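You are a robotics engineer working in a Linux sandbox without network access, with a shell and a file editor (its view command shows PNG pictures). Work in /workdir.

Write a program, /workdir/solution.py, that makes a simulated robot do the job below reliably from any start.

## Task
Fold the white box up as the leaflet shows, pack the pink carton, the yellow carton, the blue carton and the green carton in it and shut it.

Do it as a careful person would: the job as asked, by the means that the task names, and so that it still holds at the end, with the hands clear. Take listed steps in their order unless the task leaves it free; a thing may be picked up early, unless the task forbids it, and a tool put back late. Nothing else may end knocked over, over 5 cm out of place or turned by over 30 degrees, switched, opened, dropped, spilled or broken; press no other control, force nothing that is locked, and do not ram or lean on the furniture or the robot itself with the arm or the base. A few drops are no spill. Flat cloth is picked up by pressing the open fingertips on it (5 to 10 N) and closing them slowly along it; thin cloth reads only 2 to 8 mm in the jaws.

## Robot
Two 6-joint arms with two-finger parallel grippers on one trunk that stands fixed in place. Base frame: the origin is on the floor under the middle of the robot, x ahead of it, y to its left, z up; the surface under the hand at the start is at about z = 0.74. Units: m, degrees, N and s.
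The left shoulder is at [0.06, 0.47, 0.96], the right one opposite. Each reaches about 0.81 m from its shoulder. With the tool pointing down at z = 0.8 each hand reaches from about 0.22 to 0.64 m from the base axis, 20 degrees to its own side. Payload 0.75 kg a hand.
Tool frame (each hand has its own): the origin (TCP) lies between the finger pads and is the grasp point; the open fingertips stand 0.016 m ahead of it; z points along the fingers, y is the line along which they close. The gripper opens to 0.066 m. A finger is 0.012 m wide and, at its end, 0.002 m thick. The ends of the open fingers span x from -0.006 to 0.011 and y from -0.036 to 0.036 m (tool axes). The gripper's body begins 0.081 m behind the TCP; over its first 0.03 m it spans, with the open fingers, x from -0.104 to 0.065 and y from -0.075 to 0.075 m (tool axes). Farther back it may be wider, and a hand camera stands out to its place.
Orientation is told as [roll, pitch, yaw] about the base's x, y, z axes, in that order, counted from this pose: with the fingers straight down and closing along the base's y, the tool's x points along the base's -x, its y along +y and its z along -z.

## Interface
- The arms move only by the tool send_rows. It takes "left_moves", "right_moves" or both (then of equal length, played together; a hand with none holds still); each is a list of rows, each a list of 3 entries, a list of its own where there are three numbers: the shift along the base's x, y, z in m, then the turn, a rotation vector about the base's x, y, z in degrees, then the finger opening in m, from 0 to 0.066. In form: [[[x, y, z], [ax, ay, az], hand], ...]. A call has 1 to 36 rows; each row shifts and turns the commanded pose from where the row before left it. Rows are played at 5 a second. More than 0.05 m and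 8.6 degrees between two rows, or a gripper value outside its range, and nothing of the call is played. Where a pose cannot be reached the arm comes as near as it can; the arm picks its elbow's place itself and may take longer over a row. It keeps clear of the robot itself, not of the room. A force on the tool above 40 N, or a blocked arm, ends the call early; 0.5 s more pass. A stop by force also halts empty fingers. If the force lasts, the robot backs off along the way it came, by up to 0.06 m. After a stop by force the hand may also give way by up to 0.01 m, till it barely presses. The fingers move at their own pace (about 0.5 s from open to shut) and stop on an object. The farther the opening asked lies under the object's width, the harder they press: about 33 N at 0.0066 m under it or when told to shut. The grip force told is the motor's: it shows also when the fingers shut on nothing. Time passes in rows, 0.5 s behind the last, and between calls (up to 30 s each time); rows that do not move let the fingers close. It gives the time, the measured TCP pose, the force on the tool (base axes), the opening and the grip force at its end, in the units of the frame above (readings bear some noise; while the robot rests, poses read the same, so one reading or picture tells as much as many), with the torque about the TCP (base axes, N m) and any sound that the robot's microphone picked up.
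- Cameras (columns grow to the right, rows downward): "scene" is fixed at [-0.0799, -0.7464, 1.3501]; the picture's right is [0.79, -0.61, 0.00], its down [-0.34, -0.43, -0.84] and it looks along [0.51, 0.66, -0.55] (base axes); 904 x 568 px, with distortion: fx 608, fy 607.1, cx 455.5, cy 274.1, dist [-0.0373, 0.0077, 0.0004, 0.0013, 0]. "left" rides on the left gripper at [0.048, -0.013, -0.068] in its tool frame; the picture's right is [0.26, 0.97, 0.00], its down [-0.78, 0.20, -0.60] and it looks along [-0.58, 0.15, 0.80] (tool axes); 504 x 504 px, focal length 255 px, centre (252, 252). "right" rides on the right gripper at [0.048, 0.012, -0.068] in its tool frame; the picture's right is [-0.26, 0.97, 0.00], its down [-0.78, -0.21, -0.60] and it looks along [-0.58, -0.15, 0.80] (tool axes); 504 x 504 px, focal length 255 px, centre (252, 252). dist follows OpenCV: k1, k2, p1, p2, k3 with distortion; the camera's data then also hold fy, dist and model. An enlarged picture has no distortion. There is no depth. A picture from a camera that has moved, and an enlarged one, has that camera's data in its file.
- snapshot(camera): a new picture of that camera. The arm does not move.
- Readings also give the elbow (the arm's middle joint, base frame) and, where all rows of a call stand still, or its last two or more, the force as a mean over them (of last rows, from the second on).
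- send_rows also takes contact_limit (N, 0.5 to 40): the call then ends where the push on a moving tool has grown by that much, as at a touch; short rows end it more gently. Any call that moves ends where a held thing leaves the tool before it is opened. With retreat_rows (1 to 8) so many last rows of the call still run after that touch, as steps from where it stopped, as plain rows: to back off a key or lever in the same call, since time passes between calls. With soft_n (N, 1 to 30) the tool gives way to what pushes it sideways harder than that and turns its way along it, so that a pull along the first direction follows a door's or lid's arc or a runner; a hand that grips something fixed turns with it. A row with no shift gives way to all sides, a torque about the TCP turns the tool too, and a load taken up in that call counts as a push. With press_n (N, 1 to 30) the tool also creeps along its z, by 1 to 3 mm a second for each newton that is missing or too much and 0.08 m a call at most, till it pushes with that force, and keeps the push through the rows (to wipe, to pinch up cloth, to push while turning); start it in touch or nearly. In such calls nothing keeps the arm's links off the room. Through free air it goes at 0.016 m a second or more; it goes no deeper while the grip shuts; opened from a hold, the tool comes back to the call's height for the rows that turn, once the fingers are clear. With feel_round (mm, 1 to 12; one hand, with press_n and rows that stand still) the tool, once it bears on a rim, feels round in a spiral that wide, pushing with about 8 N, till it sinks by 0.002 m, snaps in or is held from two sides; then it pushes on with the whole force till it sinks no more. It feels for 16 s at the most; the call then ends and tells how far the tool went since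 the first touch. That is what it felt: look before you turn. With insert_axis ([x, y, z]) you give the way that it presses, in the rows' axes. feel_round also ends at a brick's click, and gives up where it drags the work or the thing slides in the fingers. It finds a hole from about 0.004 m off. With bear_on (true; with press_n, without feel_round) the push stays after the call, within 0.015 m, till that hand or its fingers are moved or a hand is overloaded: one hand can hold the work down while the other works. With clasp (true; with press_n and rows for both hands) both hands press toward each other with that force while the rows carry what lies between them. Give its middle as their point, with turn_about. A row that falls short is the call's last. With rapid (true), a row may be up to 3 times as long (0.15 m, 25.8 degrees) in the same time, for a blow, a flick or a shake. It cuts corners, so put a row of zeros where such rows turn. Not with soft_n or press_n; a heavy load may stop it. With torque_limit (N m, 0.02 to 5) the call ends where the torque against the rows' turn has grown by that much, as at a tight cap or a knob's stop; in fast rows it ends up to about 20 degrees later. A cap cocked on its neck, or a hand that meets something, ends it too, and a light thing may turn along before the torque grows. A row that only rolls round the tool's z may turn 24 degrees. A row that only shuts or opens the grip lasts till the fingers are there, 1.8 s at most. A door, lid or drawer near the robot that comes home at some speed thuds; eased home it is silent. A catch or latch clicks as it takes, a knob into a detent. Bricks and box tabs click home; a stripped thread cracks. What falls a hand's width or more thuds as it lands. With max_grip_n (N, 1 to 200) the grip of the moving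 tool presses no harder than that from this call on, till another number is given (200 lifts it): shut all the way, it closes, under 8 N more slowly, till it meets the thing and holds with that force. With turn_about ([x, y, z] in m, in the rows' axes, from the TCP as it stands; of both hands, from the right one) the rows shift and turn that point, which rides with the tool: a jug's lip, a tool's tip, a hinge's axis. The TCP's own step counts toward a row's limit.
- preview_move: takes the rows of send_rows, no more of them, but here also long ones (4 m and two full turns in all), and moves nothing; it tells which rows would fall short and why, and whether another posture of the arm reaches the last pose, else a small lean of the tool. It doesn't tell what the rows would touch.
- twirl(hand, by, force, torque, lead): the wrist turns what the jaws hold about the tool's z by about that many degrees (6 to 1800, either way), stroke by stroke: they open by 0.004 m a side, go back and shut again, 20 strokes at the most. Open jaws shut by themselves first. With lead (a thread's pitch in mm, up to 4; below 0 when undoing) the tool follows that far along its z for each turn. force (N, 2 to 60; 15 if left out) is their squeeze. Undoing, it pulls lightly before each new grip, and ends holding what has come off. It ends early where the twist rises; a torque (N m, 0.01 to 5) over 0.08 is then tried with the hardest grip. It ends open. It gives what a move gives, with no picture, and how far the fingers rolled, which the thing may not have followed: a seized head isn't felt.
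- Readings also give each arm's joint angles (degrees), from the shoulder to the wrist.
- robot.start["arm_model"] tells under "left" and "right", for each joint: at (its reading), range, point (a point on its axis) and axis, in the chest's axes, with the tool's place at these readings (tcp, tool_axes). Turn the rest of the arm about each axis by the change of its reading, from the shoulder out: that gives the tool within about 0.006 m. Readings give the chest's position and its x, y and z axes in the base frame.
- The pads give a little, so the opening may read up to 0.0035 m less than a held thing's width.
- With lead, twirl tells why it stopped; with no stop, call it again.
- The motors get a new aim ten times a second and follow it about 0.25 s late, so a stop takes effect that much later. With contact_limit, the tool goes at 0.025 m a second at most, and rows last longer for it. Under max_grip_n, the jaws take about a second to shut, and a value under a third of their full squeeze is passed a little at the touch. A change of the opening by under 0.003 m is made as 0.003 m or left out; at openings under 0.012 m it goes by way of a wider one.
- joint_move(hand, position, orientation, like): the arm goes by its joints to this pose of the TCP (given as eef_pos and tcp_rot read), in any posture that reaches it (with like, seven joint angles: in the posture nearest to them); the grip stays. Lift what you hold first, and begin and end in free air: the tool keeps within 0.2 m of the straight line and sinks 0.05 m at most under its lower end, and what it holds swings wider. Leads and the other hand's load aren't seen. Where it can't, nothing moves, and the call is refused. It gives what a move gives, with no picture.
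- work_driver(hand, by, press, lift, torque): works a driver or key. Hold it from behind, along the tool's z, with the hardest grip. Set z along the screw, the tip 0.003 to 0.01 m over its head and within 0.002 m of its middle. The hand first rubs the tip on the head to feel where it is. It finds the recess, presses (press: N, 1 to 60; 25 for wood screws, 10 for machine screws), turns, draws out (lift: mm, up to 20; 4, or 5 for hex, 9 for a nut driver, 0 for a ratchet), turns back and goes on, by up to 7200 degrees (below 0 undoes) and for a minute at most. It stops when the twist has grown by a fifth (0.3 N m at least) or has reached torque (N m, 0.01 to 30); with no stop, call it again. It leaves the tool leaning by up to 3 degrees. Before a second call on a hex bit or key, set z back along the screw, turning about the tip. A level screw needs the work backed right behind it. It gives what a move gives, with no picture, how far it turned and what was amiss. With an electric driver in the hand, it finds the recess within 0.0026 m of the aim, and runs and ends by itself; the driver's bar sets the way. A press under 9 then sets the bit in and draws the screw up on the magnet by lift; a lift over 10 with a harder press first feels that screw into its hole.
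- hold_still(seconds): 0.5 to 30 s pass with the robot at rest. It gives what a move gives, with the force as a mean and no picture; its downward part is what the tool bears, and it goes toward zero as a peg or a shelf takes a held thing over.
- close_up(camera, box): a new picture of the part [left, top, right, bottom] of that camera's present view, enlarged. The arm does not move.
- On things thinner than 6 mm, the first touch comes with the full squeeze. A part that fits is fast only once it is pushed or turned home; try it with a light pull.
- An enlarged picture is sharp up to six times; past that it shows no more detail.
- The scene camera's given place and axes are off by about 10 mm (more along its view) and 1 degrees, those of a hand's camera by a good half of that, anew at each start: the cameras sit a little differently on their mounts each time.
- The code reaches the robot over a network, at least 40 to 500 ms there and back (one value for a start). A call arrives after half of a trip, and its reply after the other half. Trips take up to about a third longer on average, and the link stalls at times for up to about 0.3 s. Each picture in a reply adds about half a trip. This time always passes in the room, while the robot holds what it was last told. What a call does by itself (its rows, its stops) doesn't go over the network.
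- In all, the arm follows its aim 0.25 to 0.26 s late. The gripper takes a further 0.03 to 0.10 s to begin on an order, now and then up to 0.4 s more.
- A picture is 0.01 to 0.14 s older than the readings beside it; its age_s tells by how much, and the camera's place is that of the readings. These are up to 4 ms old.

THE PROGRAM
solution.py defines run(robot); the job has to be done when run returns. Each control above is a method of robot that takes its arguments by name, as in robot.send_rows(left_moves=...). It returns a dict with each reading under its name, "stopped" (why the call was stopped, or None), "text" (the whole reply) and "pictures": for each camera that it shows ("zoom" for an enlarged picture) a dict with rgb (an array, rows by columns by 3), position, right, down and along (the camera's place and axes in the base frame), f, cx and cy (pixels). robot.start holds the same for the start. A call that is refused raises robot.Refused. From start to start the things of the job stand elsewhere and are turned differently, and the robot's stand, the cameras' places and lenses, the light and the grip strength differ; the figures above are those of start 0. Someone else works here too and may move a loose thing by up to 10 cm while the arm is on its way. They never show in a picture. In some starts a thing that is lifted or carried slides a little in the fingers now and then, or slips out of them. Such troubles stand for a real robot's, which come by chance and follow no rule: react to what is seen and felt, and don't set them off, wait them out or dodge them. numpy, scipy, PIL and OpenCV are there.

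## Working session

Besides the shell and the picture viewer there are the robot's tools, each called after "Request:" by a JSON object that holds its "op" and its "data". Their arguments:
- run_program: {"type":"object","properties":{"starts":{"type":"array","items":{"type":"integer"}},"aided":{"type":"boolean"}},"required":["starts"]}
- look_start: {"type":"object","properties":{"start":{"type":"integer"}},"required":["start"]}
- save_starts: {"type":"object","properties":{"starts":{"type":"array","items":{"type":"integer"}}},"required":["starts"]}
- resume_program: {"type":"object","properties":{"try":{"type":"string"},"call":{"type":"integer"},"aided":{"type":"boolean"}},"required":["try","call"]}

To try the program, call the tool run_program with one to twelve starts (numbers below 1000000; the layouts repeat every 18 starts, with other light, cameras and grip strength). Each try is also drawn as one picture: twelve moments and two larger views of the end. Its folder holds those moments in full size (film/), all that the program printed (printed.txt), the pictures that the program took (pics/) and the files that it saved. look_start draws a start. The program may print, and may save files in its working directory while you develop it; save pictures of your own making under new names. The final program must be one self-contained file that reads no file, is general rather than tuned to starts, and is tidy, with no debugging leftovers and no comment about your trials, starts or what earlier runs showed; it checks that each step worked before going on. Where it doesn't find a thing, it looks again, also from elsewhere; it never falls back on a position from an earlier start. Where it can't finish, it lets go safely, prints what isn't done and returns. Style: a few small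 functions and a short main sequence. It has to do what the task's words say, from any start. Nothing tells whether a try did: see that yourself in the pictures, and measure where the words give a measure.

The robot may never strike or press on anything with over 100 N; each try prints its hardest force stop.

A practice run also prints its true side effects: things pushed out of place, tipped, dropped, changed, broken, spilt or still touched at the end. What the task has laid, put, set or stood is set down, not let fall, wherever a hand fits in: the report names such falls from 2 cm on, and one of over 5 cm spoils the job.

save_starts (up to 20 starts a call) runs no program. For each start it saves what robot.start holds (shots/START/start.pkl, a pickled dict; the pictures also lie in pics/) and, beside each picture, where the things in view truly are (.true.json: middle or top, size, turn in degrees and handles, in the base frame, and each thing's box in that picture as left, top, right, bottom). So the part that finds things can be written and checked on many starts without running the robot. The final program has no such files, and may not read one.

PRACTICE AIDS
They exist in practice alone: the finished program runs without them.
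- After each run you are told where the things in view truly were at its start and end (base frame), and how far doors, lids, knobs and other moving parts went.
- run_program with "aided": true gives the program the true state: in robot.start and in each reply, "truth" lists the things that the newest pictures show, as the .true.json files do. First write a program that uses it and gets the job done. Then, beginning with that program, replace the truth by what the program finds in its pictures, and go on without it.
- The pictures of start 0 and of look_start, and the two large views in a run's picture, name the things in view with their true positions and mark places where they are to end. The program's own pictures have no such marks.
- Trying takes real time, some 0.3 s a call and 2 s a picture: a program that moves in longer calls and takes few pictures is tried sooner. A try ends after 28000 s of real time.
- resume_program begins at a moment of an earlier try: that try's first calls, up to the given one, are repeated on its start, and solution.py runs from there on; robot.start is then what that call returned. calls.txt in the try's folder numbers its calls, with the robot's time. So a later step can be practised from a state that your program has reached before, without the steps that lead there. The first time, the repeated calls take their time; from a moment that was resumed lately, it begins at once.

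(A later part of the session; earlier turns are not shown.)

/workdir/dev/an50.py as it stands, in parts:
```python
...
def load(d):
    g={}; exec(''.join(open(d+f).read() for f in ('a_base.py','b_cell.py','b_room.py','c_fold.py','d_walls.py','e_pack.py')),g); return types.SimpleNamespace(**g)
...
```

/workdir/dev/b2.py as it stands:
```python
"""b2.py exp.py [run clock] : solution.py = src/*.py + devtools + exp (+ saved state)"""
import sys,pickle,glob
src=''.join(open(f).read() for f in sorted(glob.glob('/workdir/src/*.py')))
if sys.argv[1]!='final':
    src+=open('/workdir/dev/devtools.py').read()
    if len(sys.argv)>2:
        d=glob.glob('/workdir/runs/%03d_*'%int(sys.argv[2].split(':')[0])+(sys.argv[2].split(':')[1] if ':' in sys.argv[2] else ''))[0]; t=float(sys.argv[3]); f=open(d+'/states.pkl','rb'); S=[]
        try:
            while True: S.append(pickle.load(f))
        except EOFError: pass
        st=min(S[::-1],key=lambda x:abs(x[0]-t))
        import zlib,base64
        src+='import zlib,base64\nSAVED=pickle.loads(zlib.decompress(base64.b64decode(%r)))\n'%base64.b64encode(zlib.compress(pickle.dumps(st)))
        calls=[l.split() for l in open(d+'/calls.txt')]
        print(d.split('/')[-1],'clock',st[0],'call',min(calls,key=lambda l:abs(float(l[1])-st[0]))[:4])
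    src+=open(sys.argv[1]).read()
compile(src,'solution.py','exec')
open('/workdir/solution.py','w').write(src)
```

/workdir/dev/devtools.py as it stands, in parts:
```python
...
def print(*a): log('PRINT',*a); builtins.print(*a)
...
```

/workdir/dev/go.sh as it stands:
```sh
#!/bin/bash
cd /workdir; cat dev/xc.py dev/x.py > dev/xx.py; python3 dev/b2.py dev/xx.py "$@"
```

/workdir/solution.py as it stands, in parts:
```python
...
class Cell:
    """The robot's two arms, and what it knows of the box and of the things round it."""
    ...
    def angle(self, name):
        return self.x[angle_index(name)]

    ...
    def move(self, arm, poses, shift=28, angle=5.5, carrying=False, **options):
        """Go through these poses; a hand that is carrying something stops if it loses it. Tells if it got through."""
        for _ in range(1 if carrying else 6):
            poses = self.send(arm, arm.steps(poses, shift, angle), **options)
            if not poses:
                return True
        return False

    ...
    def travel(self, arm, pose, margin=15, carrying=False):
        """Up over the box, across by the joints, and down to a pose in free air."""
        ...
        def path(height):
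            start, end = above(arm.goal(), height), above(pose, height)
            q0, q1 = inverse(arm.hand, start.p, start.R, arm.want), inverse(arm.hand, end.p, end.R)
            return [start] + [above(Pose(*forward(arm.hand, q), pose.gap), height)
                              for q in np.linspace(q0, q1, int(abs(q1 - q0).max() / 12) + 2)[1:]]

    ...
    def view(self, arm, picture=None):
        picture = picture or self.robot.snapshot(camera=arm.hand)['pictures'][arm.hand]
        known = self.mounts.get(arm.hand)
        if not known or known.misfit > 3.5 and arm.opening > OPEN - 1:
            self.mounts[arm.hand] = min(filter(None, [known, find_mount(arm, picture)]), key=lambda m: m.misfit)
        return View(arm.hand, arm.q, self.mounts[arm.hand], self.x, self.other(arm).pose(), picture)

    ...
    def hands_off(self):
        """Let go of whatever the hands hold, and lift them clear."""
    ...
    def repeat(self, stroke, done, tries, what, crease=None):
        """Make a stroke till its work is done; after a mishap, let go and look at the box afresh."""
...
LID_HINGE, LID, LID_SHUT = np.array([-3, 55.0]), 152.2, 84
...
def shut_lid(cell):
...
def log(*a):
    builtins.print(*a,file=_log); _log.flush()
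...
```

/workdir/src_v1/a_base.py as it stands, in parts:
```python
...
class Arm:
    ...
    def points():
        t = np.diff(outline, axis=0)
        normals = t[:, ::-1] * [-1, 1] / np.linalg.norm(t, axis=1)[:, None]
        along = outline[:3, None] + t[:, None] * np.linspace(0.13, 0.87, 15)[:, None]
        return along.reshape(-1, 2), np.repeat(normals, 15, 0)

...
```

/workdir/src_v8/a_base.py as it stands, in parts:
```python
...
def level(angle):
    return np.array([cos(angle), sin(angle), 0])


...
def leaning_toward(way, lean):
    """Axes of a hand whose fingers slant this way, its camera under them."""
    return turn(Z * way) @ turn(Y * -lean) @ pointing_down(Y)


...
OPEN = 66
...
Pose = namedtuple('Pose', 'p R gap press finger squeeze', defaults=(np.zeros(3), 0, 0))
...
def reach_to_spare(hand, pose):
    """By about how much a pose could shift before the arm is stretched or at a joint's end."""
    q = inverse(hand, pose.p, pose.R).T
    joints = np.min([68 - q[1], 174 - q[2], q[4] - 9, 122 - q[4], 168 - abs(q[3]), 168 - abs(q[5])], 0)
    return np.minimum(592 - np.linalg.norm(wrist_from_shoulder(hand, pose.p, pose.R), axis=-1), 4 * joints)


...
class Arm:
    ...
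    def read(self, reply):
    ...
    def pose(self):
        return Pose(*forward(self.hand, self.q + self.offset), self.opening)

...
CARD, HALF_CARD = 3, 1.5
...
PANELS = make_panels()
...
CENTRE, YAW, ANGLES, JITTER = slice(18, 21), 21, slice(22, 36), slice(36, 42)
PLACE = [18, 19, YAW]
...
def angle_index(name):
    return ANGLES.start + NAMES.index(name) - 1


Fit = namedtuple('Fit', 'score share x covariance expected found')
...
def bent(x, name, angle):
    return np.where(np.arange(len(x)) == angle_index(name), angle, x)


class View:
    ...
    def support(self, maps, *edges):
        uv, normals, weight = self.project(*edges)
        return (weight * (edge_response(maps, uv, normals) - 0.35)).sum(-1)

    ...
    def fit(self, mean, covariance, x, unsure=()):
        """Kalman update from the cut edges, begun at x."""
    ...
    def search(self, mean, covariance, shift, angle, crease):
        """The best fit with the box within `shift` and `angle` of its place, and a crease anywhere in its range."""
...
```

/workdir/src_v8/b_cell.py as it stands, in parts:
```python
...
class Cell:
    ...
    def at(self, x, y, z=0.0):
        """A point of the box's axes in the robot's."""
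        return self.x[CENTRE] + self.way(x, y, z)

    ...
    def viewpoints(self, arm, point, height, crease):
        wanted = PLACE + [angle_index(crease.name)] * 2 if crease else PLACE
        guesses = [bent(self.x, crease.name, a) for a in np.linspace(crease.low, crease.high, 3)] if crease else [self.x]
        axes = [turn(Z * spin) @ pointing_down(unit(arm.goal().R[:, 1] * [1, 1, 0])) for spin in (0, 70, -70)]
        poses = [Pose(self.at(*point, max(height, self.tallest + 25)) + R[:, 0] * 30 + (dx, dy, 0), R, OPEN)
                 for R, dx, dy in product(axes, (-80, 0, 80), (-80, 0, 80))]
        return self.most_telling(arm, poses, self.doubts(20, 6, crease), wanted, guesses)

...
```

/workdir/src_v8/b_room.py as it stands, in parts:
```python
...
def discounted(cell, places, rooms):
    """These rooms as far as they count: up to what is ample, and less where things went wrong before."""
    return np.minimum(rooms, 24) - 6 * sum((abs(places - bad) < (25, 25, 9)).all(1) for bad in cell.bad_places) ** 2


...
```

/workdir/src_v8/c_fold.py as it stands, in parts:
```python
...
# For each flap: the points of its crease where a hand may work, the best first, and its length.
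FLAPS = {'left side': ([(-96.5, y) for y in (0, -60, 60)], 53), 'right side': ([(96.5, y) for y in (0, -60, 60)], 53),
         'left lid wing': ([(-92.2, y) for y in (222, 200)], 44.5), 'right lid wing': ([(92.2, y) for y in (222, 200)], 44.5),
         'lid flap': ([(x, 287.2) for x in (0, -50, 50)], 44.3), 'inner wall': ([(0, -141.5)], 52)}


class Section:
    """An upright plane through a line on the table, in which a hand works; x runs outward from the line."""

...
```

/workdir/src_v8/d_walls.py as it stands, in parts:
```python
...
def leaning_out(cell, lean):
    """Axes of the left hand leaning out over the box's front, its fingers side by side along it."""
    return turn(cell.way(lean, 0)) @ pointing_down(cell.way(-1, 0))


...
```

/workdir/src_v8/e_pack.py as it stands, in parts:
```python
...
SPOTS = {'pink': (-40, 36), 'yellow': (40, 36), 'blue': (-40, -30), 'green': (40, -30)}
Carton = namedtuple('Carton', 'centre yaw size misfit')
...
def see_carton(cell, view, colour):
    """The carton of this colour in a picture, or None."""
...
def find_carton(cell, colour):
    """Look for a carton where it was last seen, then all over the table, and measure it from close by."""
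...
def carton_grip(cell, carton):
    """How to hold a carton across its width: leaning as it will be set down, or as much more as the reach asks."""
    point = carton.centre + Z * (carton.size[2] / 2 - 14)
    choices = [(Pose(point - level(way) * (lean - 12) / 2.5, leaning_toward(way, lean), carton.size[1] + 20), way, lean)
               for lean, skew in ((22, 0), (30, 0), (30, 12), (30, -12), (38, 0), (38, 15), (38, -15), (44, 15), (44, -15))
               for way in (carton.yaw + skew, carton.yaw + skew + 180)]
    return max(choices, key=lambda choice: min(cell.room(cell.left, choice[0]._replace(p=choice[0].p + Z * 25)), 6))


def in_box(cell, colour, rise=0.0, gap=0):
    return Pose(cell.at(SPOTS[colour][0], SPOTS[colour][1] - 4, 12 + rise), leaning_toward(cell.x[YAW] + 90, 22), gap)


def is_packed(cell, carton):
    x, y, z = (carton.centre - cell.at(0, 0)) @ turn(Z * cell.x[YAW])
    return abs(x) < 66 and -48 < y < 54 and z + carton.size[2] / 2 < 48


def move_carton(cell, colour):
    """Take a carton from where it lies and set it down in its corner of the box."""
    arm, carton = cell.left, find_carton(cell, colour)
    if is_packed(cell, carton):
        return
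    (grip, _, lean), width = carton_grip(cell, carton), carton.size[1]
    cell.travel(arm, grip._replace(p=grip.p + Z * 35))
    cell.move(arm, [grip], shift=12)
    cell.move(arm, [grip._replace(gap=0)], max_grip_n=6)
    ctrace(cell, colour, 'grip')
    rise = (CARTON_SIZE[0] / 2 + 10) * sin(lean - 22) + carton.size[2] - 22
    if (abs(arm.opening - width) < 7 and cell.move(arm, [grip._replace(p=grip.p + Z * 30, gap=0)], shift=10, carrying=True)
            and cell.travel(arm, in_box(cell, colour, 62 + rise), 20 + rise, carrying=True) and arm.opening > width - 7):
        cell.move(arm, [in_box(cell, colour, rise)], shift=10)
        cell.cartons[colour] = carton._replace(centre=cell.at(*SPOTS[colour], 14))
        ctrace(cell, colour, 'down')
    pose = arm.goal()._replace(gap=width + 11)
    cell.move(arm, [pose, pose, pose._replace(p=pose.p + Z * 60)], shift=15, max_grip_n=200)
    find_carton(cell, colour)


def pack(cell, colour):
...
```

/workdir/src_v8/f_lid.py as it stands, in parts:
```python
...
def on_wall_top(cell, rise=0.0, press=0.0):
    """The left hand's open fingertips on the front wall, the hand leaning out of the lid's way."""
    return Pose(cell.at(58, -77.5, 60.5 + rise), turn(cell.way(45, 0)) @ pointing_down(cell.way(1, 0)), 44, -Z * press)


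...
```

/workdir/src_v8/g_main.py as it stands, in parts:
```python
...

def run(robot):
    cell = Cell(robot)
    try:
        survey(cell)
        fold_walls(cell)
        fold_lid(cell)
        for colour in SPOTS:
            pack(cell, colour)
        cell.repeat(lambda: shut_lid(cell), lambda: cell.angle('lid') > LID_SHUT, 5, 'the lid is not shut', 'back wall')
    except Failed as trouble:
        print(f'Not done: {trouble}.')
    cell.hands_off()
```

View /workdir/runs/086_start27/film.png

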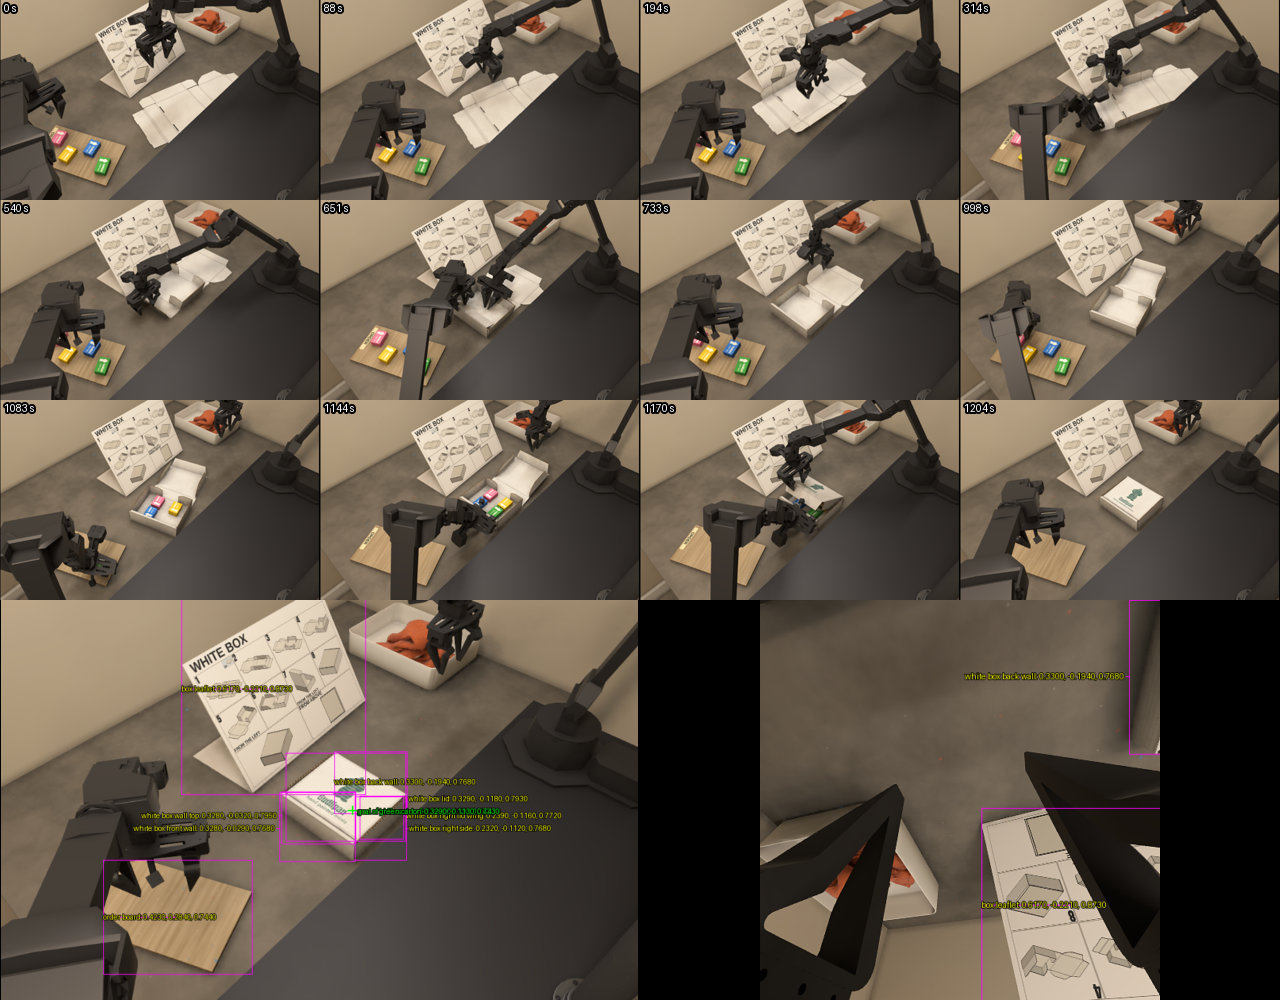

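```bash
cd /workdir && python3 dev/ev.py 086 | sed 's/.*| iw@/iw@/' | cut -c1-900 | head -20; grep -h "" runs/086_*/printed.txt | head; grep -h "felt" runs/086_*/log.txt | cut -c1-170
```

```text
===== 086_start19
iw@568 p =22(true 18) p =35 sw127 =71 | RAISE@644 S[310,-140,188] =41 | LOCK_@711 S[330,-90,188] (held) (held) (held) click, click iw=89.3 wt=90.9 | llw@840 p =31 sw160 =84 sw174 =98 | rlw@939 S[320,-90,196] p =28 (held) sw109 =77 sw161 =88 sw171 =99 | lf@1072 p =29 sw130 =70 | PACKp@1129 | PACKy@1157 | PACKb@1188 | PACKg@1209 | SHUT_@1230 S[330,-110,180]
===== 086_start27
iw@477 p =21(true 12) p =33(true 26) sw126 =66(true 61) | RAISE@546 S[320,-110,180] =39 | LOCK_@599 S[340,-60,180] (held) click, click iw=89.1 wt=91.3 | llw@700 (held) p =27 (held) sw120 =78 sw161 =90 sw173 =99 | rlw@811 S[330,-60,196] p =29 sw89 =39 sw157 =89 sw169 =97 | lf@931 p =29 sw119 =66 | PACKp@978 | PACKy@1013 | PACKb@1042 | PACKg@1072 | SHUT_@1093 S[330,-110,180]
===== 086_start33
iw@498 S[350,-180,172] p =22(true 17) p =36 sw127 =69 | RAISE@594 S[320,-130,188] =40 | LOCK_@658 S[340,-90,196] click, click iw=88.6 wt=91.9 | llw@751 p =0 p =18 p =23 p =33 sw158 =77 S[340,-50,196] sw172 =96 | rlw@923 p =17 (held) p =37 sw160 [look82 FAIL 0.60/314] sw171 =99 | lf@1035 p =29 sw124 =71 | PACKp@1090 | PACKy@1118 | PACKb@1146 | PACKg@1176 | SHUT_@1229 S[330,-100,180]
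===== 086_start46
iw@526 p =22(true 11) p =32(true 23) sw77 =39(true 34) sw126 =70(true 65) | RAISE@622 S[320,-110,180] =40 | LOCK_@685 S[340,-80,188] (held) (held) (held) click, click iw=88.3 wt=92.0 | llw@803 p =28 sw158 =87 sw172 =100 | rlw@899 S[330,-80,196] (held) p =23 p =35 sw152 =88 sw154 =92 sw160 =96 | lf@1042 p =27 sw76 =45 sw122 =68 | PACKp@1124 | PACKy@1154 | PACKb@1179 | PACKg@1206 | SHUT_@1232 S[330,-110,180]
===== 086_start50
iw@541 S[370,-210,164] p =24(true 18) sw72 =37 sw115 =61 | RAISE@650 S[310,-170,196] TIGHT 0 3 8 =43 | LOCK_@723 S[320,-120,196] TIGHT 0 -3 2 (held) (held) (held) (held) =91 click, click iw=88.7 wt=91.3 | llw@851 p =20 p =28 S[320,-100,180] sw159 =87 sw171 =97 | rlw@985 S[360,-110,188] p =29 sw156 =90 sw168 =98 | lf@1098 p =29 sw126 =70 | PACKp@1153 S[320,-70,180] | PACKy@1212 | PACKb@1237 | PACKg@1263 | SHUT_@1290 S[330,-110,180]
===== 086_start52
iw@425 p =21(true 14) p =30 sw114 =62(true 56) | RAISE@493 S[360,-130,196] =40 | LOCK_@560 S[410,-80,204] TIGHT 0 -6 13 (held) =91 click, click iw=88.7 wt=91.8 | llw@646 S[410,-90,188] p =18 p =43 sw160 =85 sw173 =99 | rlw@779 p (held) =25 sw89 =33 sw85 =48 (held) sw127 =89 sw160 =93 | lf@921 p =27 sw73 =36 sw119 =64 | PACKp@996 S[360,-40,188] | PACKy@1042 | PACKb@1069 | PACKg@1097 | SHUT_@1125 S[380,-160,172]
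felt   t756 o [ 0.3 39.1] i [-28.5  76.4] l 52 F [11  3  3] g 47/2 fw=93.6 iw=62.3 lbe=88.9 lfe=111.0 ls=78.8 rbe=89.4 rfe=114.2 rs=79.6 wt=1.6 [330 -85 741] -172.0
felt   t640 o [-1.4 40.5] i [-30.   77.8] l 53 F [6 3 1] g 47/0 fw=90.3 iw=62.8 lbe=87.5 lfe=91.0 ls=79.0 rbe=89.5 rfe=90.9 rs=79.6 wt=8.8 [335 -60 741] -179.0
felt   t689 o [-0.6 38.4] i [-29.3  75.2] l 52 F [10  2  3] g 47/2 fw=94.3 iw=65.1 lbe=87.1 lfe=110.5 ls=76.5 rbe=88.6 rfe=117.8 rs=78.6 wt=0.4 [337 -86 741] -164.0
felt   t726 o [-0.3 37.6] i [-29.5  75. ] l 52 F [11  3  3] g 47/2 fw=92.4 iw=61.7 lbe=87.7 lfe=103.8 ls=80.2 rbe=89.3 rfe=108.3 rs=81.9 wt=7.0 [340 -79 741] -172.0
felt   t769 o [-0.8 36. ] i [-29.7  73.1] l 52 F [11  2  2] g 47/2 fw=93.5 iw=61.3 lbe=89.3 lfe=110.7 ls=79.1 rbe=89.2 rfe=116.1 rs=80.6 wt=2.3 [ 316 -116  741] -166.0
felt   t592 o [-3.4 39.2] i [-31.7  76.2] l 53 F [10  2  2] g 47/2 fw=92.8 iw=57.4 lbe=86.2 lfe=103.6 ls=78.6 rbe=89.6 rfe=105.1 rs=79.6 [412 -80 741] -157.0
```

```bash
cd /workdir && export OMP_NUM_THREADS=1 OPENBLAS_NUM_THREADS=1 && cat > dev/an52.py <<'EOF'
import sys,pickle,cv2,numpy as np,glob,os,types
np.set_printoptions(precision=0,suppress=True,linewidth=200)
for d in sorted(glob.glob(sys.argv[1])):
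    last={}; ev=[]
    for p in sorted(glob.glob(d+'/look*.pkl')):
        L=pickle.load(open(p,'rb'))
        for t in L.get('truth') or []:
            n=t['name']
            if n.startswith('white box') or 'centre' not in t: continue
            c=np.array(t['centre'])*1e3
            if n in last and np.linalg.norm(c-last[n])>6 and not('carton' in n and c[2]<757): ev.append('%s@%s %s'%(n,p[-7:-4],c-last[n]))
            last[n]=c
    if ev: print(d[5:],ev)
EOF
python3 dev/an52.py 'runs/0[78]*_start*' | cut -c1-250 | head -40; grep -h "^down\|^grip" runs/086_start46/log.txt | cut -c1-170; grep -il "slip\|slid\|someone" runs/08*/calls.txt runs/08*/printed.txt | head
```

```text
077_start7 ['box leaflet@050 [18. -6.  0.]']
079_start15 ['yellow carton@094 [68.  3.  0.]']
079_start7 ['box leaflet@035 [14. -4.  0.]', 'box leaflet@036 [7. 1. 0.]', 'orange t-shirt@085 [11. -3.  0.]', 'orange t-shirt@087 [ 7. -1.  0.]', 'shirt basket@087 [ 7. -1.  0.]', 'green carton@101 [-64. -36.   0.]']
079_start9 ['box leaflet@015 [20.  5.  0.]']
080_start9 ['box leaflet@015 [23.  5.  0.]']
081_start1 ['box leaflet@015 [24.  5.  0.]']
083_start26 ['green carton@109 [ -6. -38.   0.]']
083_start28 ['box leaflet@015 [13.  3.  0.]', 'box leaflet@090 [6. 2. 0.]']
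083_start29 ['green carton@107 [-78.   6.   0.]', 'order board@107 [15. -1.  0.]']
083_start32 ['box leaflet@015 [30.  2.  0.]']
084_start25 ['box leaflet@015 [36.  4.  0.]', 'box leaflet@081 [7. 1. 0.]']
084_start29 ['pink carton@099 [ 15. -54.   0.]']
086_start19 ['box leaflet@015 [18.  4.  0.]']
086_start27 ['box leaflet@015 [15.  4.  0.]']
086_start33 ['green carton@098 [89. 35.  0.]']
086_start46 ['box leaflet@015 [11.  3.  0.]']
086_start50 ['box leaflet@015 [21.  1.  0.]', 'box leaflet@063 [8. 3. 0.]']
grip t1142 [568.  130.3 755.4] [3.5 0.4 0.5] [-3.8  2.   0.8] g 41.5/5 (array([564., 123., 760.]), 68.0)
down t1150 [389.5 -95.9 759.6] [-1.  -2.3  1.4] [ 1.  -0.7  0.8] g 41.4/4 (array([ 390., -105.,  763.]), 94.0)
grip t1166 [520.6 195.1 753.7] [-1.   0.  -1.2] [-2.1  2.   1.8] g 37.2/7 (array([523., 198., 760.]), 58.0)
down t1175 [ 312.1 -118.3  754.1] [-1.9 -1.4  1.1] [-0.2  1.5  0.2] g 37.0/7 (array([ 313., -123.,  759.]), -73.0)
grip t1192 [437.4 178.3 753.2] [-1.2 -1.4 -1.7] [0.1 0.  3.6] g 37.0/8 (array([440., 183., 760.]), 61.0)
down t1201 [371.2 -30.5 753.9] [-0.1 -0.1  0.9] [ 0.2 -0.7  0.9] g 37.0/8 (array([373., -37., 760.]), -72.0)
grip t1218 [396.5 254.4 752.8] [-2.8 -0.2 -2.1] [-0.7  0.6  3.9] g 37.0/8 (array([399., 258., 760.]), 71.0)
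down t1228 [292.4 -53.7 752.9] [-2.4  0.1 -0.1] [-0.9  0.2  0.9] g 37.0/8 (array([294., -60., 759.]), -73.0)
```

```bash
cd /workdir && for r in 083_start29:green 086_start33:green 084_start29:pink 083_start26:green; do echo "== $r"; awk -v c="${r#*:}" '/^PACK|^SHUT/{p=($0~c)} p' runs/${r%:*}/log.txt | cut -c1-200 | sed 's/Carton(centre=array//; s/np.float64//g; s/size=array//' | head -14; done
```

```text
== 083_start29:green
PACK t1551 green
carton green 0 ([517.6, 141.7, 757. ]), yaw=(98.12506515607959), ([56, 38, 22]), misfit=(0.46792719230965335))
grip t1565 [518.3 146.7 753. ] [ 1.2  1.  -1. ] [1.6 0.7 4.6] g 0.0/10 (array([420., 158., 760.]), -80.0)
carton green 0 ([447. , 145.2, 757. ]), yaw=(70.77926395771397), ([56, 38, 22]), misfit=(3.672213571512855))
carton green 55 ([440.8, 150.3, 757. ]), yaw=(99.2396414061961), ([56, 38, 22]), misfit=(0.4754007685236905))
carton green 0 ([440.1, 148.7, 757. ]), yaw=(99.33549286662102), ([56, 38, 22]), misfit=(0.5447923625496751))
grip t1592 [439.9 146.4 751.7] [-0.8  1.6 -2.3] [-0.1  1.3  4.7] g 37.2/7 (array([434., 156., 760.]), -80.0)
down t1604 [266.5 -49.9 752. ] [-2.5 -0.1  0. ] [-0.8  0.4  1.8] g 37.2/6 (array([265., -52., 760.]), 107.0)
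carton green 0 ([265.9, -56.7, 757. ]), yaw=(106.14683247173078), ([56, 38, 22]), misfit=(0.9845458492574138))
== 086_start33:green
PACK t1176 green
carton green 0 ([374.9, 193.5, 756.4]), yaw=(119.3572284102411), ([56, 38, 22]), misfit=(0.7692711422294586))
grip t1192 [374.8 188.7 749.8] [-2.  -1.3 -3.6] [-1.2  0.5  0.4] g 0.0/12 (array([461., 230., 760.]), 116.0)
carton green 0 ([465.4, 228.3, 756.4]), yaw=(117.66539828027345), ([56, 38, 22]), misfit=(0.7793058450961134))
carton green 0 ([462.9, 229.1, 756.4]), yaw=(115.21209117401969), ([56, 38, 22]), misfit=(0.6546201977335953))
grip t1213 [462.9 226.8 749.6] [-1.7  1.3 -3.7] [-2.7  1.5  2.4] g 37.2/7 (array([461., 230., 760.]), 116.0)
down t1224 [301.8 -19.9 748.8] [-2.4  0.5 -2.5] [0.1 0.6 1.2] g 37.2/7 (array([302., -21., 758.]), -73.0)
carton green 0 ([304.2, -23.7, 756.4]), yaw=(108.11345468837733), ([56, 38, 22]), misfit=(1.121193024979204))
== 084_start29:pink
PACK t1365 pink
carton pink 0 ([311.5, 189.8, 757.3]), yaw=(95.14632418810726), ([56, 38, 22]), misfit=(0.608347807537415))
grip t1394 [311.1 185.9 752.8] [-0.7  0.1 -1.5] [ 0.1 -0.7  0.4] g 0.0/20 (array([321., 139., 760.]), -83.0)
carton pink 0 ([327.2, 135. , 757.3]), yaw=(99.4868181953577), ([56, 38, 22]), misfit=(1.79684013437785))
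carton pink 0 ([325.1, 135.5, 757.3]), yaw=(96.78232641367681), ([56, 38, 22]), misfit=(0.6874702684960636))
grip t1418 [323.9 131.2 754.2] [-1.6 -0.3 -0.1] [-0.2  0.4  2.5] g 37.2/6 (array([320., 140., 760.]), -83.0)
down t1430 [365.  -71.1 751.9] [-1.   0.8 -0.4] [-0.8  2.   0.9] g 37.2/6 (array([365., -73., 757.]), 106.0)
carton pink 0 ([365.1, -76.2, 757.3]), yaw=(105.79276692535495), ([56, 38, 22]), misfit=(0.6251379172497998))
== 083_start26:green
PACK t1238 green
carton green 0 ([338.1, 122.4, 757.4]), yaw=(133.60051799781976), ([56, 38, 22]), misfit=(0.9889161023858763))
grip t1245 [333.9 125.4 753.3] [-1.4  0.1 -1.1] [-1.2  1.2  2.8] g 37.4/4 (array([333., 125., 760.]), 135.0)
   STOP t1249 stopped in row 6 (left hand): the held thing left the tool; the commanded p [] l [299.6  14.9 820.3] [ 0.8  0.3 -0.1]
carton green 0 ([331.3,  83.5, 757.4]), yaw=(125.8445042150398), ([56, 38, 22]), misfit=(1.0163100774223246))
carton green 0 ([331.6,  84.6, 757.4]), yaw=(126.381207358274), ([56, 38, 22]), misfit=(0.4383568978938438))
grip t1260 [327.5  88.2 753.3] [-1.7  0.5 -1.1] [0.6 0.4 3.6] g 37.4/4 (array([327.,  87., 760.]), 128.0)
down t1266 [258.9 -48.9 753.4] [-1.  -2.2  1. ] [ 0.  -0.9  0.3] g 37.4/4 (array([259., -53., 761.]), 92.0)
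carton green 0 ([258. , -54.8, 757.4]), yaw=(90.5837659717354), ([56, 38, 22]), misfit=(1.6384134153287213))
```

```bash
cd /workdir && cat > /tmp/ed5.py <<'EOF'
import sys; sys.path.insert(0,'dev'); from sub import *
sub('src/e_pack.py','''    """How to hold a carton across its width: leaning as it will be set down, or as much more as the reach asks."""
    point = carton.centre + Z * (carton.size[2] / 2 - 14)
    choices = [(Pose(point - level(way) * (lean - 12) / 2.5, leaning_toward(way, lean), carton.size[1] + 20), way, lean)
''','''    """A grip across a carton's width, and its lean: as it will be set down, or as much more as the reach asks."""
    point = carton.centre + Z * (carton.size[2] / 2 - 14)
    choices = [(Pose(point - level(way) * (lean - 12) / 2.5, leaning_toward(way, lean), carton.size[1] + 20), lean)
''','''def move_carton(cell, colour):
    """Take a carton from where it lies and set it down in its corner of the box."""
    arm, carton = cell.left, find_carton(cell, colour)
    if is_packed(cell, carton):
        return
    (grip, _, lean), width = carton_grip(cell, carton), carton.size[1]
    cell.travel(arm, grip._replace(p=grip.p + Z * 35))
    cell.move(arm, [grip], shift=12)
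''','''def reach_for_carton(cell, colour):
    """Find a carton and bring the left hand just over it; if it is gone from there by then, find it again."""
    for _ in range(2):
        carton = find_carton(cell, colour)
        if is_packed(cell, carton):
            return None
        grip, lean = carton_grip(cell, carton)
        cell.travel(cell.left, grip._replace(p=grip.p + Z * 40, gap=OPEN))
        seen = see_carton(cell, cell.view(cell.left), colour)
        log('over', seen and (seen.centre - carton.centre, seen.misfit))
        if seen and np.linalg.norm(seen.centre - carton.centre) < 12:
            break
    return carton, grip, lean


def move_carton(cell, colour, carton, grip, lean):
    """Take the carton under the left hand and set it down in its corner of the box."""
    arm, width = cell.left, carton.size[1]
    cell.move(arm, [grip._replace(p=grip.p + Z * 25), grip], shift=12)
''','''    cell.move(arm, [pose, pose, pose._replace(p=pose.p + Z * 60)], shift=15, max_grip_n=200)
    find_carton(cell, colour)
''','''    cell.move(arm, [pose, pose, pose._replace(p=pose.p + Z * 60)], shift=15, max_grip_n=200)
''','''        move_carton(cell, colour)
''','''        within_reach = reach_for_carton(cell, colour)
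        if within_reach:
            move_carton(cell, colour, *within_reach)
            find_carton(cell, colour)
''')
s=open('src/g_main.py').read()
s=s[:s.index('def run(robot):')]+'''def pack_cartons(cell):
    for colour in SPOTS:
        pack(cell, colour)


def shut_box(cell):
    cell.repeat(lambda: shut_lid(cell), lambda: cell.angle('lid') > LID_SHUT, 5, 'the lid is not shut', 'back wall')


def run(robot):
    cell = Cell(robot)
    steps = {'finding the box': survey, 'folding its walls': fold_walls, 'folding its lid': fold_lid,
             'packing the cartons': pack_cartons, 'shutting the box': shut_box}
    try:
        for name in list(steps):
            steps[name](cell)
            del steps[name]
    except (Failed, robot.Refused) as trouble:
        print(f'Giving up: {trouble}. Not done: {", ".join(steps)}.')
    cell.hands_off()
'''
open('src/g_main.py','w').write(s)
EOF
python3 /tmp/ed5.py && cat > dev/final.py <<'EOF'
"""solution.py = src/*.py without the development calls"""
import re,glob
src=''.join(open(f).read() for f in sorted(glob.glob('/workdir/src/*.py')))
out=[l for l in src.splitlines(True) if not re.match(r'\s*(if pose\[0\] in \(31, 12\): )?(trace|etrace|ctrace|peek|log)\(',l)]
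src=''.join(out); compile(src,'solution.py','exec')
assert not re.search(r'(?<![.\w])(trace|etrace|ctrace|peek|log|open)\(',src)
open('/workdir/solution.py','w').write(src); print(len(out),'lines; longest',max(map(len,out))-1)
EOF
python3 dev/final.py; python3 -m pyflakes solution.py 2>&1 | head; awk 'length>120{print FILENAME":"FNR": "length}' src/*.py; grep -n "Refused" dev/mock.py | head -3; sed -n 360,384p src/a_base.py
```

```text
1814 lines; longest 126
python3.13: No module named pyflakes
src/a_base.py:573: 121
src/a_base.py:606: 123
src/b_cell.py:62: 123
src/b_cell.py:185: 121
src/b_room.py:127: 122
src/b_room.py:142: 121
src/b_room.py:194: 124
src/c_fold.py:8: 126
src/d_walls.py:15: 121
src/d_walls.py:192: 130
src/e_pack.py:29: 125
src/e_pack.py:48: 122
src/e_pack.py:74: 123
src/e_pack.py:110: 123
src/e_pack.py:111: 121
src/f_lid.py:147: 121
7:    Refused=ValueError


def pixels(camera, points):
    d = (points - camera.eye) @ camera.R
    return camera.centre + camera.f * d[..., :2] / np.maximum(d[..., 2:], 1)


def brightness(picture):
    """Log brightness, in which an edge is as high in shadow as in light, and brown is dark."""
    return cv2.GaussianBlur(np.log(picture['rgb'] @ np.float32([0.05, 0.25, 0.7]) + 25), (0, 0), 0.8)


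def sample(image, uv):
    return map_coordinates(image, [uv[..., 1], uv[..., 0]], order=1, mode='nearest')


def find_steps(image, uv, normals, reach):
    """How far along each normal the best step from bright to dark lies, and its height."""
    s = np.arange(-reach - 1, reach + 1.1, 0.5)
    values = sample(image, uv[:, None] + normals[:, None] * s[:, None])
    drop, s = values[:, :-4] - values[:, 4:], s[2:-2]
    k = np.clip((drop * np.exp(-0.5 * (s / reach) ** 2)).argmax(1), 1, len(s) - 2)
    a, b, c = (drop[np.arange(len(k)), k + j] for j in (-1, 0, 1))
    return s[k] + np.clip(0.25 * (a - c) / np.minimum(a - 2 * b + c, -1e-6), -0.5, 0.5), b
```

```bash
cd /workdir && awk 'length>120{print FILENAME":"FNR":"$0}' src/*.py; sed -n 335,358p src/a_base.py; cat > dev/unused.py <<'EOF'
import ast,re,collections
s=open('/workdir/solution.py').read(); t=ast.parse(s)
loads=collections.Counter(n.id for n in ast.walk(t) if isinstance(n,ast.Name) and isinstance(n.ctx,ast.Load))
attrs=collections.Counter(n.attr for n in ast.walk(t) if isinstance(n,ast.Attribute) and isinstance(n.ctx,ast.Load))
for n in ast.walk(t):
    if isinstance(n,(ast.FunctionDef,ast.ClassDef)) and not loads[n.name]+attrs[n.name] and not n.name.startswith('__'): print('unused def',n.name)
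    if isinstance(n,ast.Attribute) and isinstance(n.ctx,ast.Store) and not attrs[n.attr]: print('unused attr',n.attr)
    if isinstance(n,(ast.Import,ast.ImportFrom)):
        for a in n.names:
            if not loads[a.asname or a.name]: print('unused import',a.name)
for n in t.body:
    if isinstance(n,ast.Assign):
        for m in ast.walk(n):
            if isinstance(m,ast.Name) and isinstance(m.ctx,ast.Store) and not loads[m.id]: print('unused global',m.id)
for f in ast.walk(t):
    if isinstance(f,ast.FunctionDef):
        L={n.id for n in ast.walk(f) if isinstance(n,ast.Name) and isinstance(n.ctx,ast.Load)}
        S={n.id for n in ast.walk(f) if isinstance(n,ast.Name) and isinstance(n.ctx,ast.Store)}|{a.arg for a in f.args.args}
        if S-L-{'_','self'}: print('unused in',f.name,S-L-{'_','self'})
print(sorted(((f.end_lineno-f.lineno+1,f.name) for f in ast.walk(t) if isinstance(f,ast.FunctionDef)),reverse=True)[:8])
EOF
python3 dev/unused.py
```

```text
src/a_base.py:573:        scores = np.array([self.support(maps, camera, (points[::every] - x[CENTRE]) @ R + x[CENTRE] + shifts[:, :, None],
src/a_base.py:606:        return Fit(score, seen[found].sum() / (seen.sum() + 8), x, root @ np.linalg.inv(information) @ root.T, k, k[found])
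src/b_cell.py:62:        return np.min([reach_to_spare(arm.hand, pose), (free - radii).min(-1), on_table + 200 * (not pose.press.any())], 0)
src/b_cell.py:185:        guesses = [bent(self.x, crease.name, a) for a in np.linspace(crease.low, crease.high, 3)] if crease else [self.x]
src/b_room.py:127:    for arm, lookouts in ((cell.right, ((330, -380, 90), (330, -170, 90))), (cell.left, ((330, 40, 90), (400, 260, 20)))):
src/b_room.py:142:    return (points - cell.x[CENTRE]) @ Rs.swapaxes(1, 2) + np.insert(places[:, :2], 2, cell.x[CENTRE][2], 1)[:, None], Rs
src/b_room.py:194:        with_grip = np.where(abs(way[:, 2]) > (5 if grip.press.any() else 50), -np.inf, discounted(cell, places, with_grip))
src/c_fold.py:8:         'left lid wing': ([(-92.2, y) for y in (222, 200)], 44.5), 'right lid wing': ([(92.2, y) for y in (222, 200)], 44.5),
src/d_walls.py:15:    return Pose(cell.at(-55 * np.sign(PANELS[name].crease[0]), -176, CARD + rise), leaning_out(cell, 32), 50, -Z * press)
src/d_walls.py:192:        peek(cell, front_section(cell), 'g%s' % gap); log('   right', (right.pose().p - cell.at(80, -76, 57)), right.force, press)
src/e_pack.py:29:        choices.append(Carton(np.array([*fit.x[:2], z]), fit.x[2], size, np.sqrt(np.mean(fit.fun ** 2)) + 0.5 * bool(turns)))
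src/e_pack.py:48:             for back, lean in ((10, 0), (40, 12), (80, 24), (130, 36), (200, 40))[bool(swing):] for spin in (0, 50, -50)]
src/e_pack.py:74:               for lean, skew in ((22, 0), (30, 0), (30, 12), (30, -12), (38, 0), (38, 15), (38, -15), (44, 15), (44, -15))
src/e_pack.py:110:    if (abs(arm.opening - width) < 7 and cell.move(arm, [grip._replace(p=grip.p + Z * 30, gap=0)], shift=10, carrying=True)
src/e_pack.py:111:            and cell.travel(arm, in_box(cell, colour, 62 + rise), 20 + rise, carrying=True) and arm.opening > width - 7):
src/f_lid.py:147:    cell.move(cell.left, [on_wall_top(cell), on_wall_top(cell, 8), on_wall_top(cell)._replace(p=cell.at(58, -200, 150))])

def cast_rays(Rs, shifts, eye, points):
    """For the rays from the eye through these points: 1 where they meet white card, and how far before the point."""
    nearest, white = np.full(len(points), np.inf), np.zeros(len(points), int)
    for i, (normals, distances) in enumerate(BOUNDS):
        start, rays = (eye - shifts[i]) @ Rs[i], (points - eye) @ Rs[i]
        slope = normals @ rays.T + 1e-12
        t = (distances - normals @ start)[:, None] / slope
        entering = np.where(slope < 0, t, 0)
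        enter = entering.max(0)
        k = np.flatnonzero((enter > 0) & (enter < np.minimum(nearest, np.where(slope > 0, t, np.inf).min(0))))
        nearest[k], white[k] = enter[k], WHITE[i][entering[:, k].argmax(0)]
        if i == 0:
            x, y, _ = (start + rays[k] * enter[k, None]).T
            white[k[(SLOT_X[0] < abs(x)) & (abs(x) < SLOT_X[1]) & (SLOT_Y[0] < y) & (y < SLOT_Y[1])]] = 0
    return white, (1 - nearest) * np.linalg.norm(points - eye, axis=1)


# ---------------------------------------------------------------- pictures

Camera = namedtuple('Camera', 'R eye f centre')
SIZE = 504
TIP_CORNERS = np.array([[5.2, -33, 0], [-5.1, -33, 0], [-5.1, 33, 0], [5.2, 33, 0]])
# The ways in which the flanks of each open finger leave its end, as the right hand's camera sees them.
unused def run
unused global _
unused in stroke {'strokes_to_limit'}
[(27, 'make_panels'), (25, 'find_footprints'), (25, 'calibrate'), (23, 'survey'), (23, 'find_mount'), (22, 'push_over'), (21, 'swing_ear'), (21, 'slide_box')]
```

```bash
cd /workdir && cat > /tmp/ed6.py <<'EOF'
import sys; sys.path.insert(0,'dev'); from sub import *
sub('src/a_base.py','''        scores = np.array([self.support(maps, camera, (points[::every] - x[CENTRE]) @ R + x[CENTRE] + shifts[:, :, None],
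                                        out[::every] @ R, along[::every] @ R) for R in map(turn, np.outer(yaws, -Z))])
''','''        points, out, along = points[::every] - x[CENTRE], out[::every], along[::every]
        scores = np.array([self.support(maps, camera, points @ R + x[CENTRE] + shifts[:, :, None], out @ R, along @ R)
                           for R in map(turn, np.outer(yaws, -Z))])
''','''        return Fit(score, seen[found].sum() / (seen.sum() + 8), x, root @ np.linalg.inv(information) @ root.T, k, k[found])
''','''        share = seen[found].sum() / (seen.sum() + 8)
        return Fit(score, share, x, root @ np.linalg.inv(information) @ root.T, k, k[found])
''')
sub('src/b_cell.py','''        return np.min([reach_to_spare(arm.hand, pose), (free - radii).min(-1), on_table + 200 * (not pose.press.any())], 0)
''','''        return np.min([reach_to_spare(arm.hand, pose), (free - radii).min(-1),
                       on_table + 200 * (not pose.press.any())], 0)
''','''        wanted = PLACE + [angle_index(crease.name)] * 2 if crease else PLACE
        guesses = [bent(self.x, crease.name, a) for a in np.linspace(crease.low, crease.high, 3)] if crease else [self.x]
''','''        wanted, guesses = PLACE, [self.x]
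        if crease:
            wanted = PLACE + [angle_index(crease.name)] * 2
            guesses = [bent(self.x, crease.name, angle) for angle in np.linspace(crease.low, crease.high, 3)]
''')
sub('src/b_room.py','''    for arm, lookouts in ((cell.right, ((330, -380, 90), (330, -170, 90))), (cell.left, ((330, 40, 90), (400, 260, 20)))):
''','''    for arm, *lookouts in ((cell.right, (330, -380, 90), (330, -170, 90)), (cell.left, (330, 40, 90), (400, 260, 20))):
''','''    return (points - cell.x[CENTRE]) @ Rs.swapaxes(1, 2) + np.insert(places[:, :2], 2, cell.x[CENTRE][2], 1)[:, None], Rs
''','''    centres = np.insert(places[:, :2], 2, cell.x[CENTRE][2], 1)
    return (points - cell.x[CENTRE]) @ Rs.swapaxes(1, 2) + centres[:, None], Rs
''','''        with_grip = np.where(abs(way[:, 2]) > (5 if grip.press.any() else 50), -np.inf, discounted(cell, places, with_grip))
''','''        most_turn = 5 if grip.press.any() else 50
        with_grip = np.where(abs(way[:, 2]) > most_turn, -np.inf, discounted(cell, places, with_grip))
''')
sub('src/c_fold.py','''FLAPS = {'left side': ([(-96.5, y) for y in (0, -60, 60)], 53), 'right side': ([(96.5, y) for y in (0, -60, 60)], 53),
         'left lid wing': ([(-92.2, y) for y in (222, 200)], 44.5), 'right lid wing': ([(92.2, y) for y in (222, 200)], 44.5),
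         'lid flap': ([(x, 287.2) for x in (0, -50, 50)], 44.3), 'inner wall': ([(0, -141.5)], 52)}
''','''FLAPS = {'left side': ([(-96.5, y) for y in (0, -60, 60)], 53),
         'right side': ([(96.5, y) for y in (0, -60, 60)], 53),
         'left lid wing': ([(-92.2, y) for y in (222, 200)], 44.5),
         'right lid wing': ([(92.2, y) for y in (222, 200)], 44.5),
         'lid flap': ([(x, 287.2) for x in (0, -50, 50)], 44.3),
         'inner wall': ([(0, -141.5)], 52)}
''')
sub('src/d_walls.py','''    return Pose(cell.at(-55 * np.sign(PANELS[name].crease[0]), -176, CARD + rise), leaning_out(cell, 32), 50, -Z * press)
''','''    x = -55 * np.sign(PANELS[name].crease[0])
    return Pose(cell.at(x, -176, CARD + rise), leaning_out(cell, 32), 50, -Z * press)
''')
sub('src/e_pack.py','''        choices.append(Carton(np.array([*fit.x[:2], z]), fit.x[2], size, np.sqrt(np.mean(fit.fun ** 2)) + 0.5 * bool(turns)))
''','''        misfit = np.sqrt(np.mean(fit.fun ** 2)) + 0.5 * bool(turns)
        choices.append(Carton(np.array([*fit.x[:2], z]), fit.x[2], size, misfit))
''','''             for back, lean in ((10, 0), (40, 12), (80, 24), (130, 36), (200, 40))[bool(swing):] for spin in (0, 50, -50)]
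''','''             for back, lean in ((10, 0), (40, 12), (80, 24), (130, 36), (200, 40))[bool(swing):]
             for spin in (0, 50, -50)]
''','''               for lean, skew in ((22, 0), (30, 0), (30, 12), (30, -12), (38, 0), (38, 15), (38, -15), (44, 15), (44, -15))
               for way in (carton.yaw + skew, carton.yaw + skew + 180)]
''','''               for lean, skews in ((22, [0]), (30, [0, 12, -12]), (38, [0, 15, -15]), (44, [15, -15]))
               for skew in skews for way in (carton.yaw + skew, carton.yaw + skew + 180)]
''','''    if (abs(arm.opening - width) < 7 and cell.move(arm, [grip._replace(p=grip.p + Z * 30, gap=0)], shift=10, carrying=True)
            and cell.travel(arm, in_box(cell, colour, 62 + rise), 20 + rise, carrying=True) and arm.opening > width - 7):
''','''    if (abs(arm.opening - width) < 7
            and cell.move(arm, [grip._replace(p=grip.p + Z * 30, gap=0)], shift=10, carrying=True)
            and cell.travel(arm, in_box(cell, colour, 62 + rise), 20 + rise, carrying=True)
            and arm.opening > width - 7):
''')
sub('src/f_lid.py','''    cell.move(cell.left, [on_wall_top(cell), on_wall_top(cell, 8), on_wall_top(cell)._replace(p=cell.at(58, -200, 150))])
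''','''    touching = on_wall_top(cell)
    cell.move(cell.left, [touching, on_wall_top(cell, 8), touching._replace(p=cell.at(58, -200, 150))])
''')
EOF
python3 /tmp/ed6.py && export OMP_NUM_THREADS=1 OPENBLAS_NUM_THREADS=1 && dev/go.sh && python3 dev/mock.py 3 2>&1 | tail -3; grep -n "over \|PRINT\|PACK" /tmp/mock/3/log.txt | head -12 | cut -c1-200; python3 dev/final.py
```

```text
calls 341 sim 801.1000000000347 real 40.560646772384644
64:PACK t605 pink
66:over (array([0., 0., 0.]), 1)
70:PACK t630 yellow
72:over (array([0., 0., 0.]), 1)
76:PACK t652 blue
78:over (array([0., 0., 0.]), 1)
82:PACK t677 green
84:over (array([0., 0., 0.]), 1)
94:over   t763 o [ 92.2 116. ] i [ 91.1 114.3] l -55 F [ 0  0 24] g 2/0 
1830 lines; longest 120
```

```bash
cd /workdir && dev/go.sh && cp -r src src_v9
```

```text
(no output)
```

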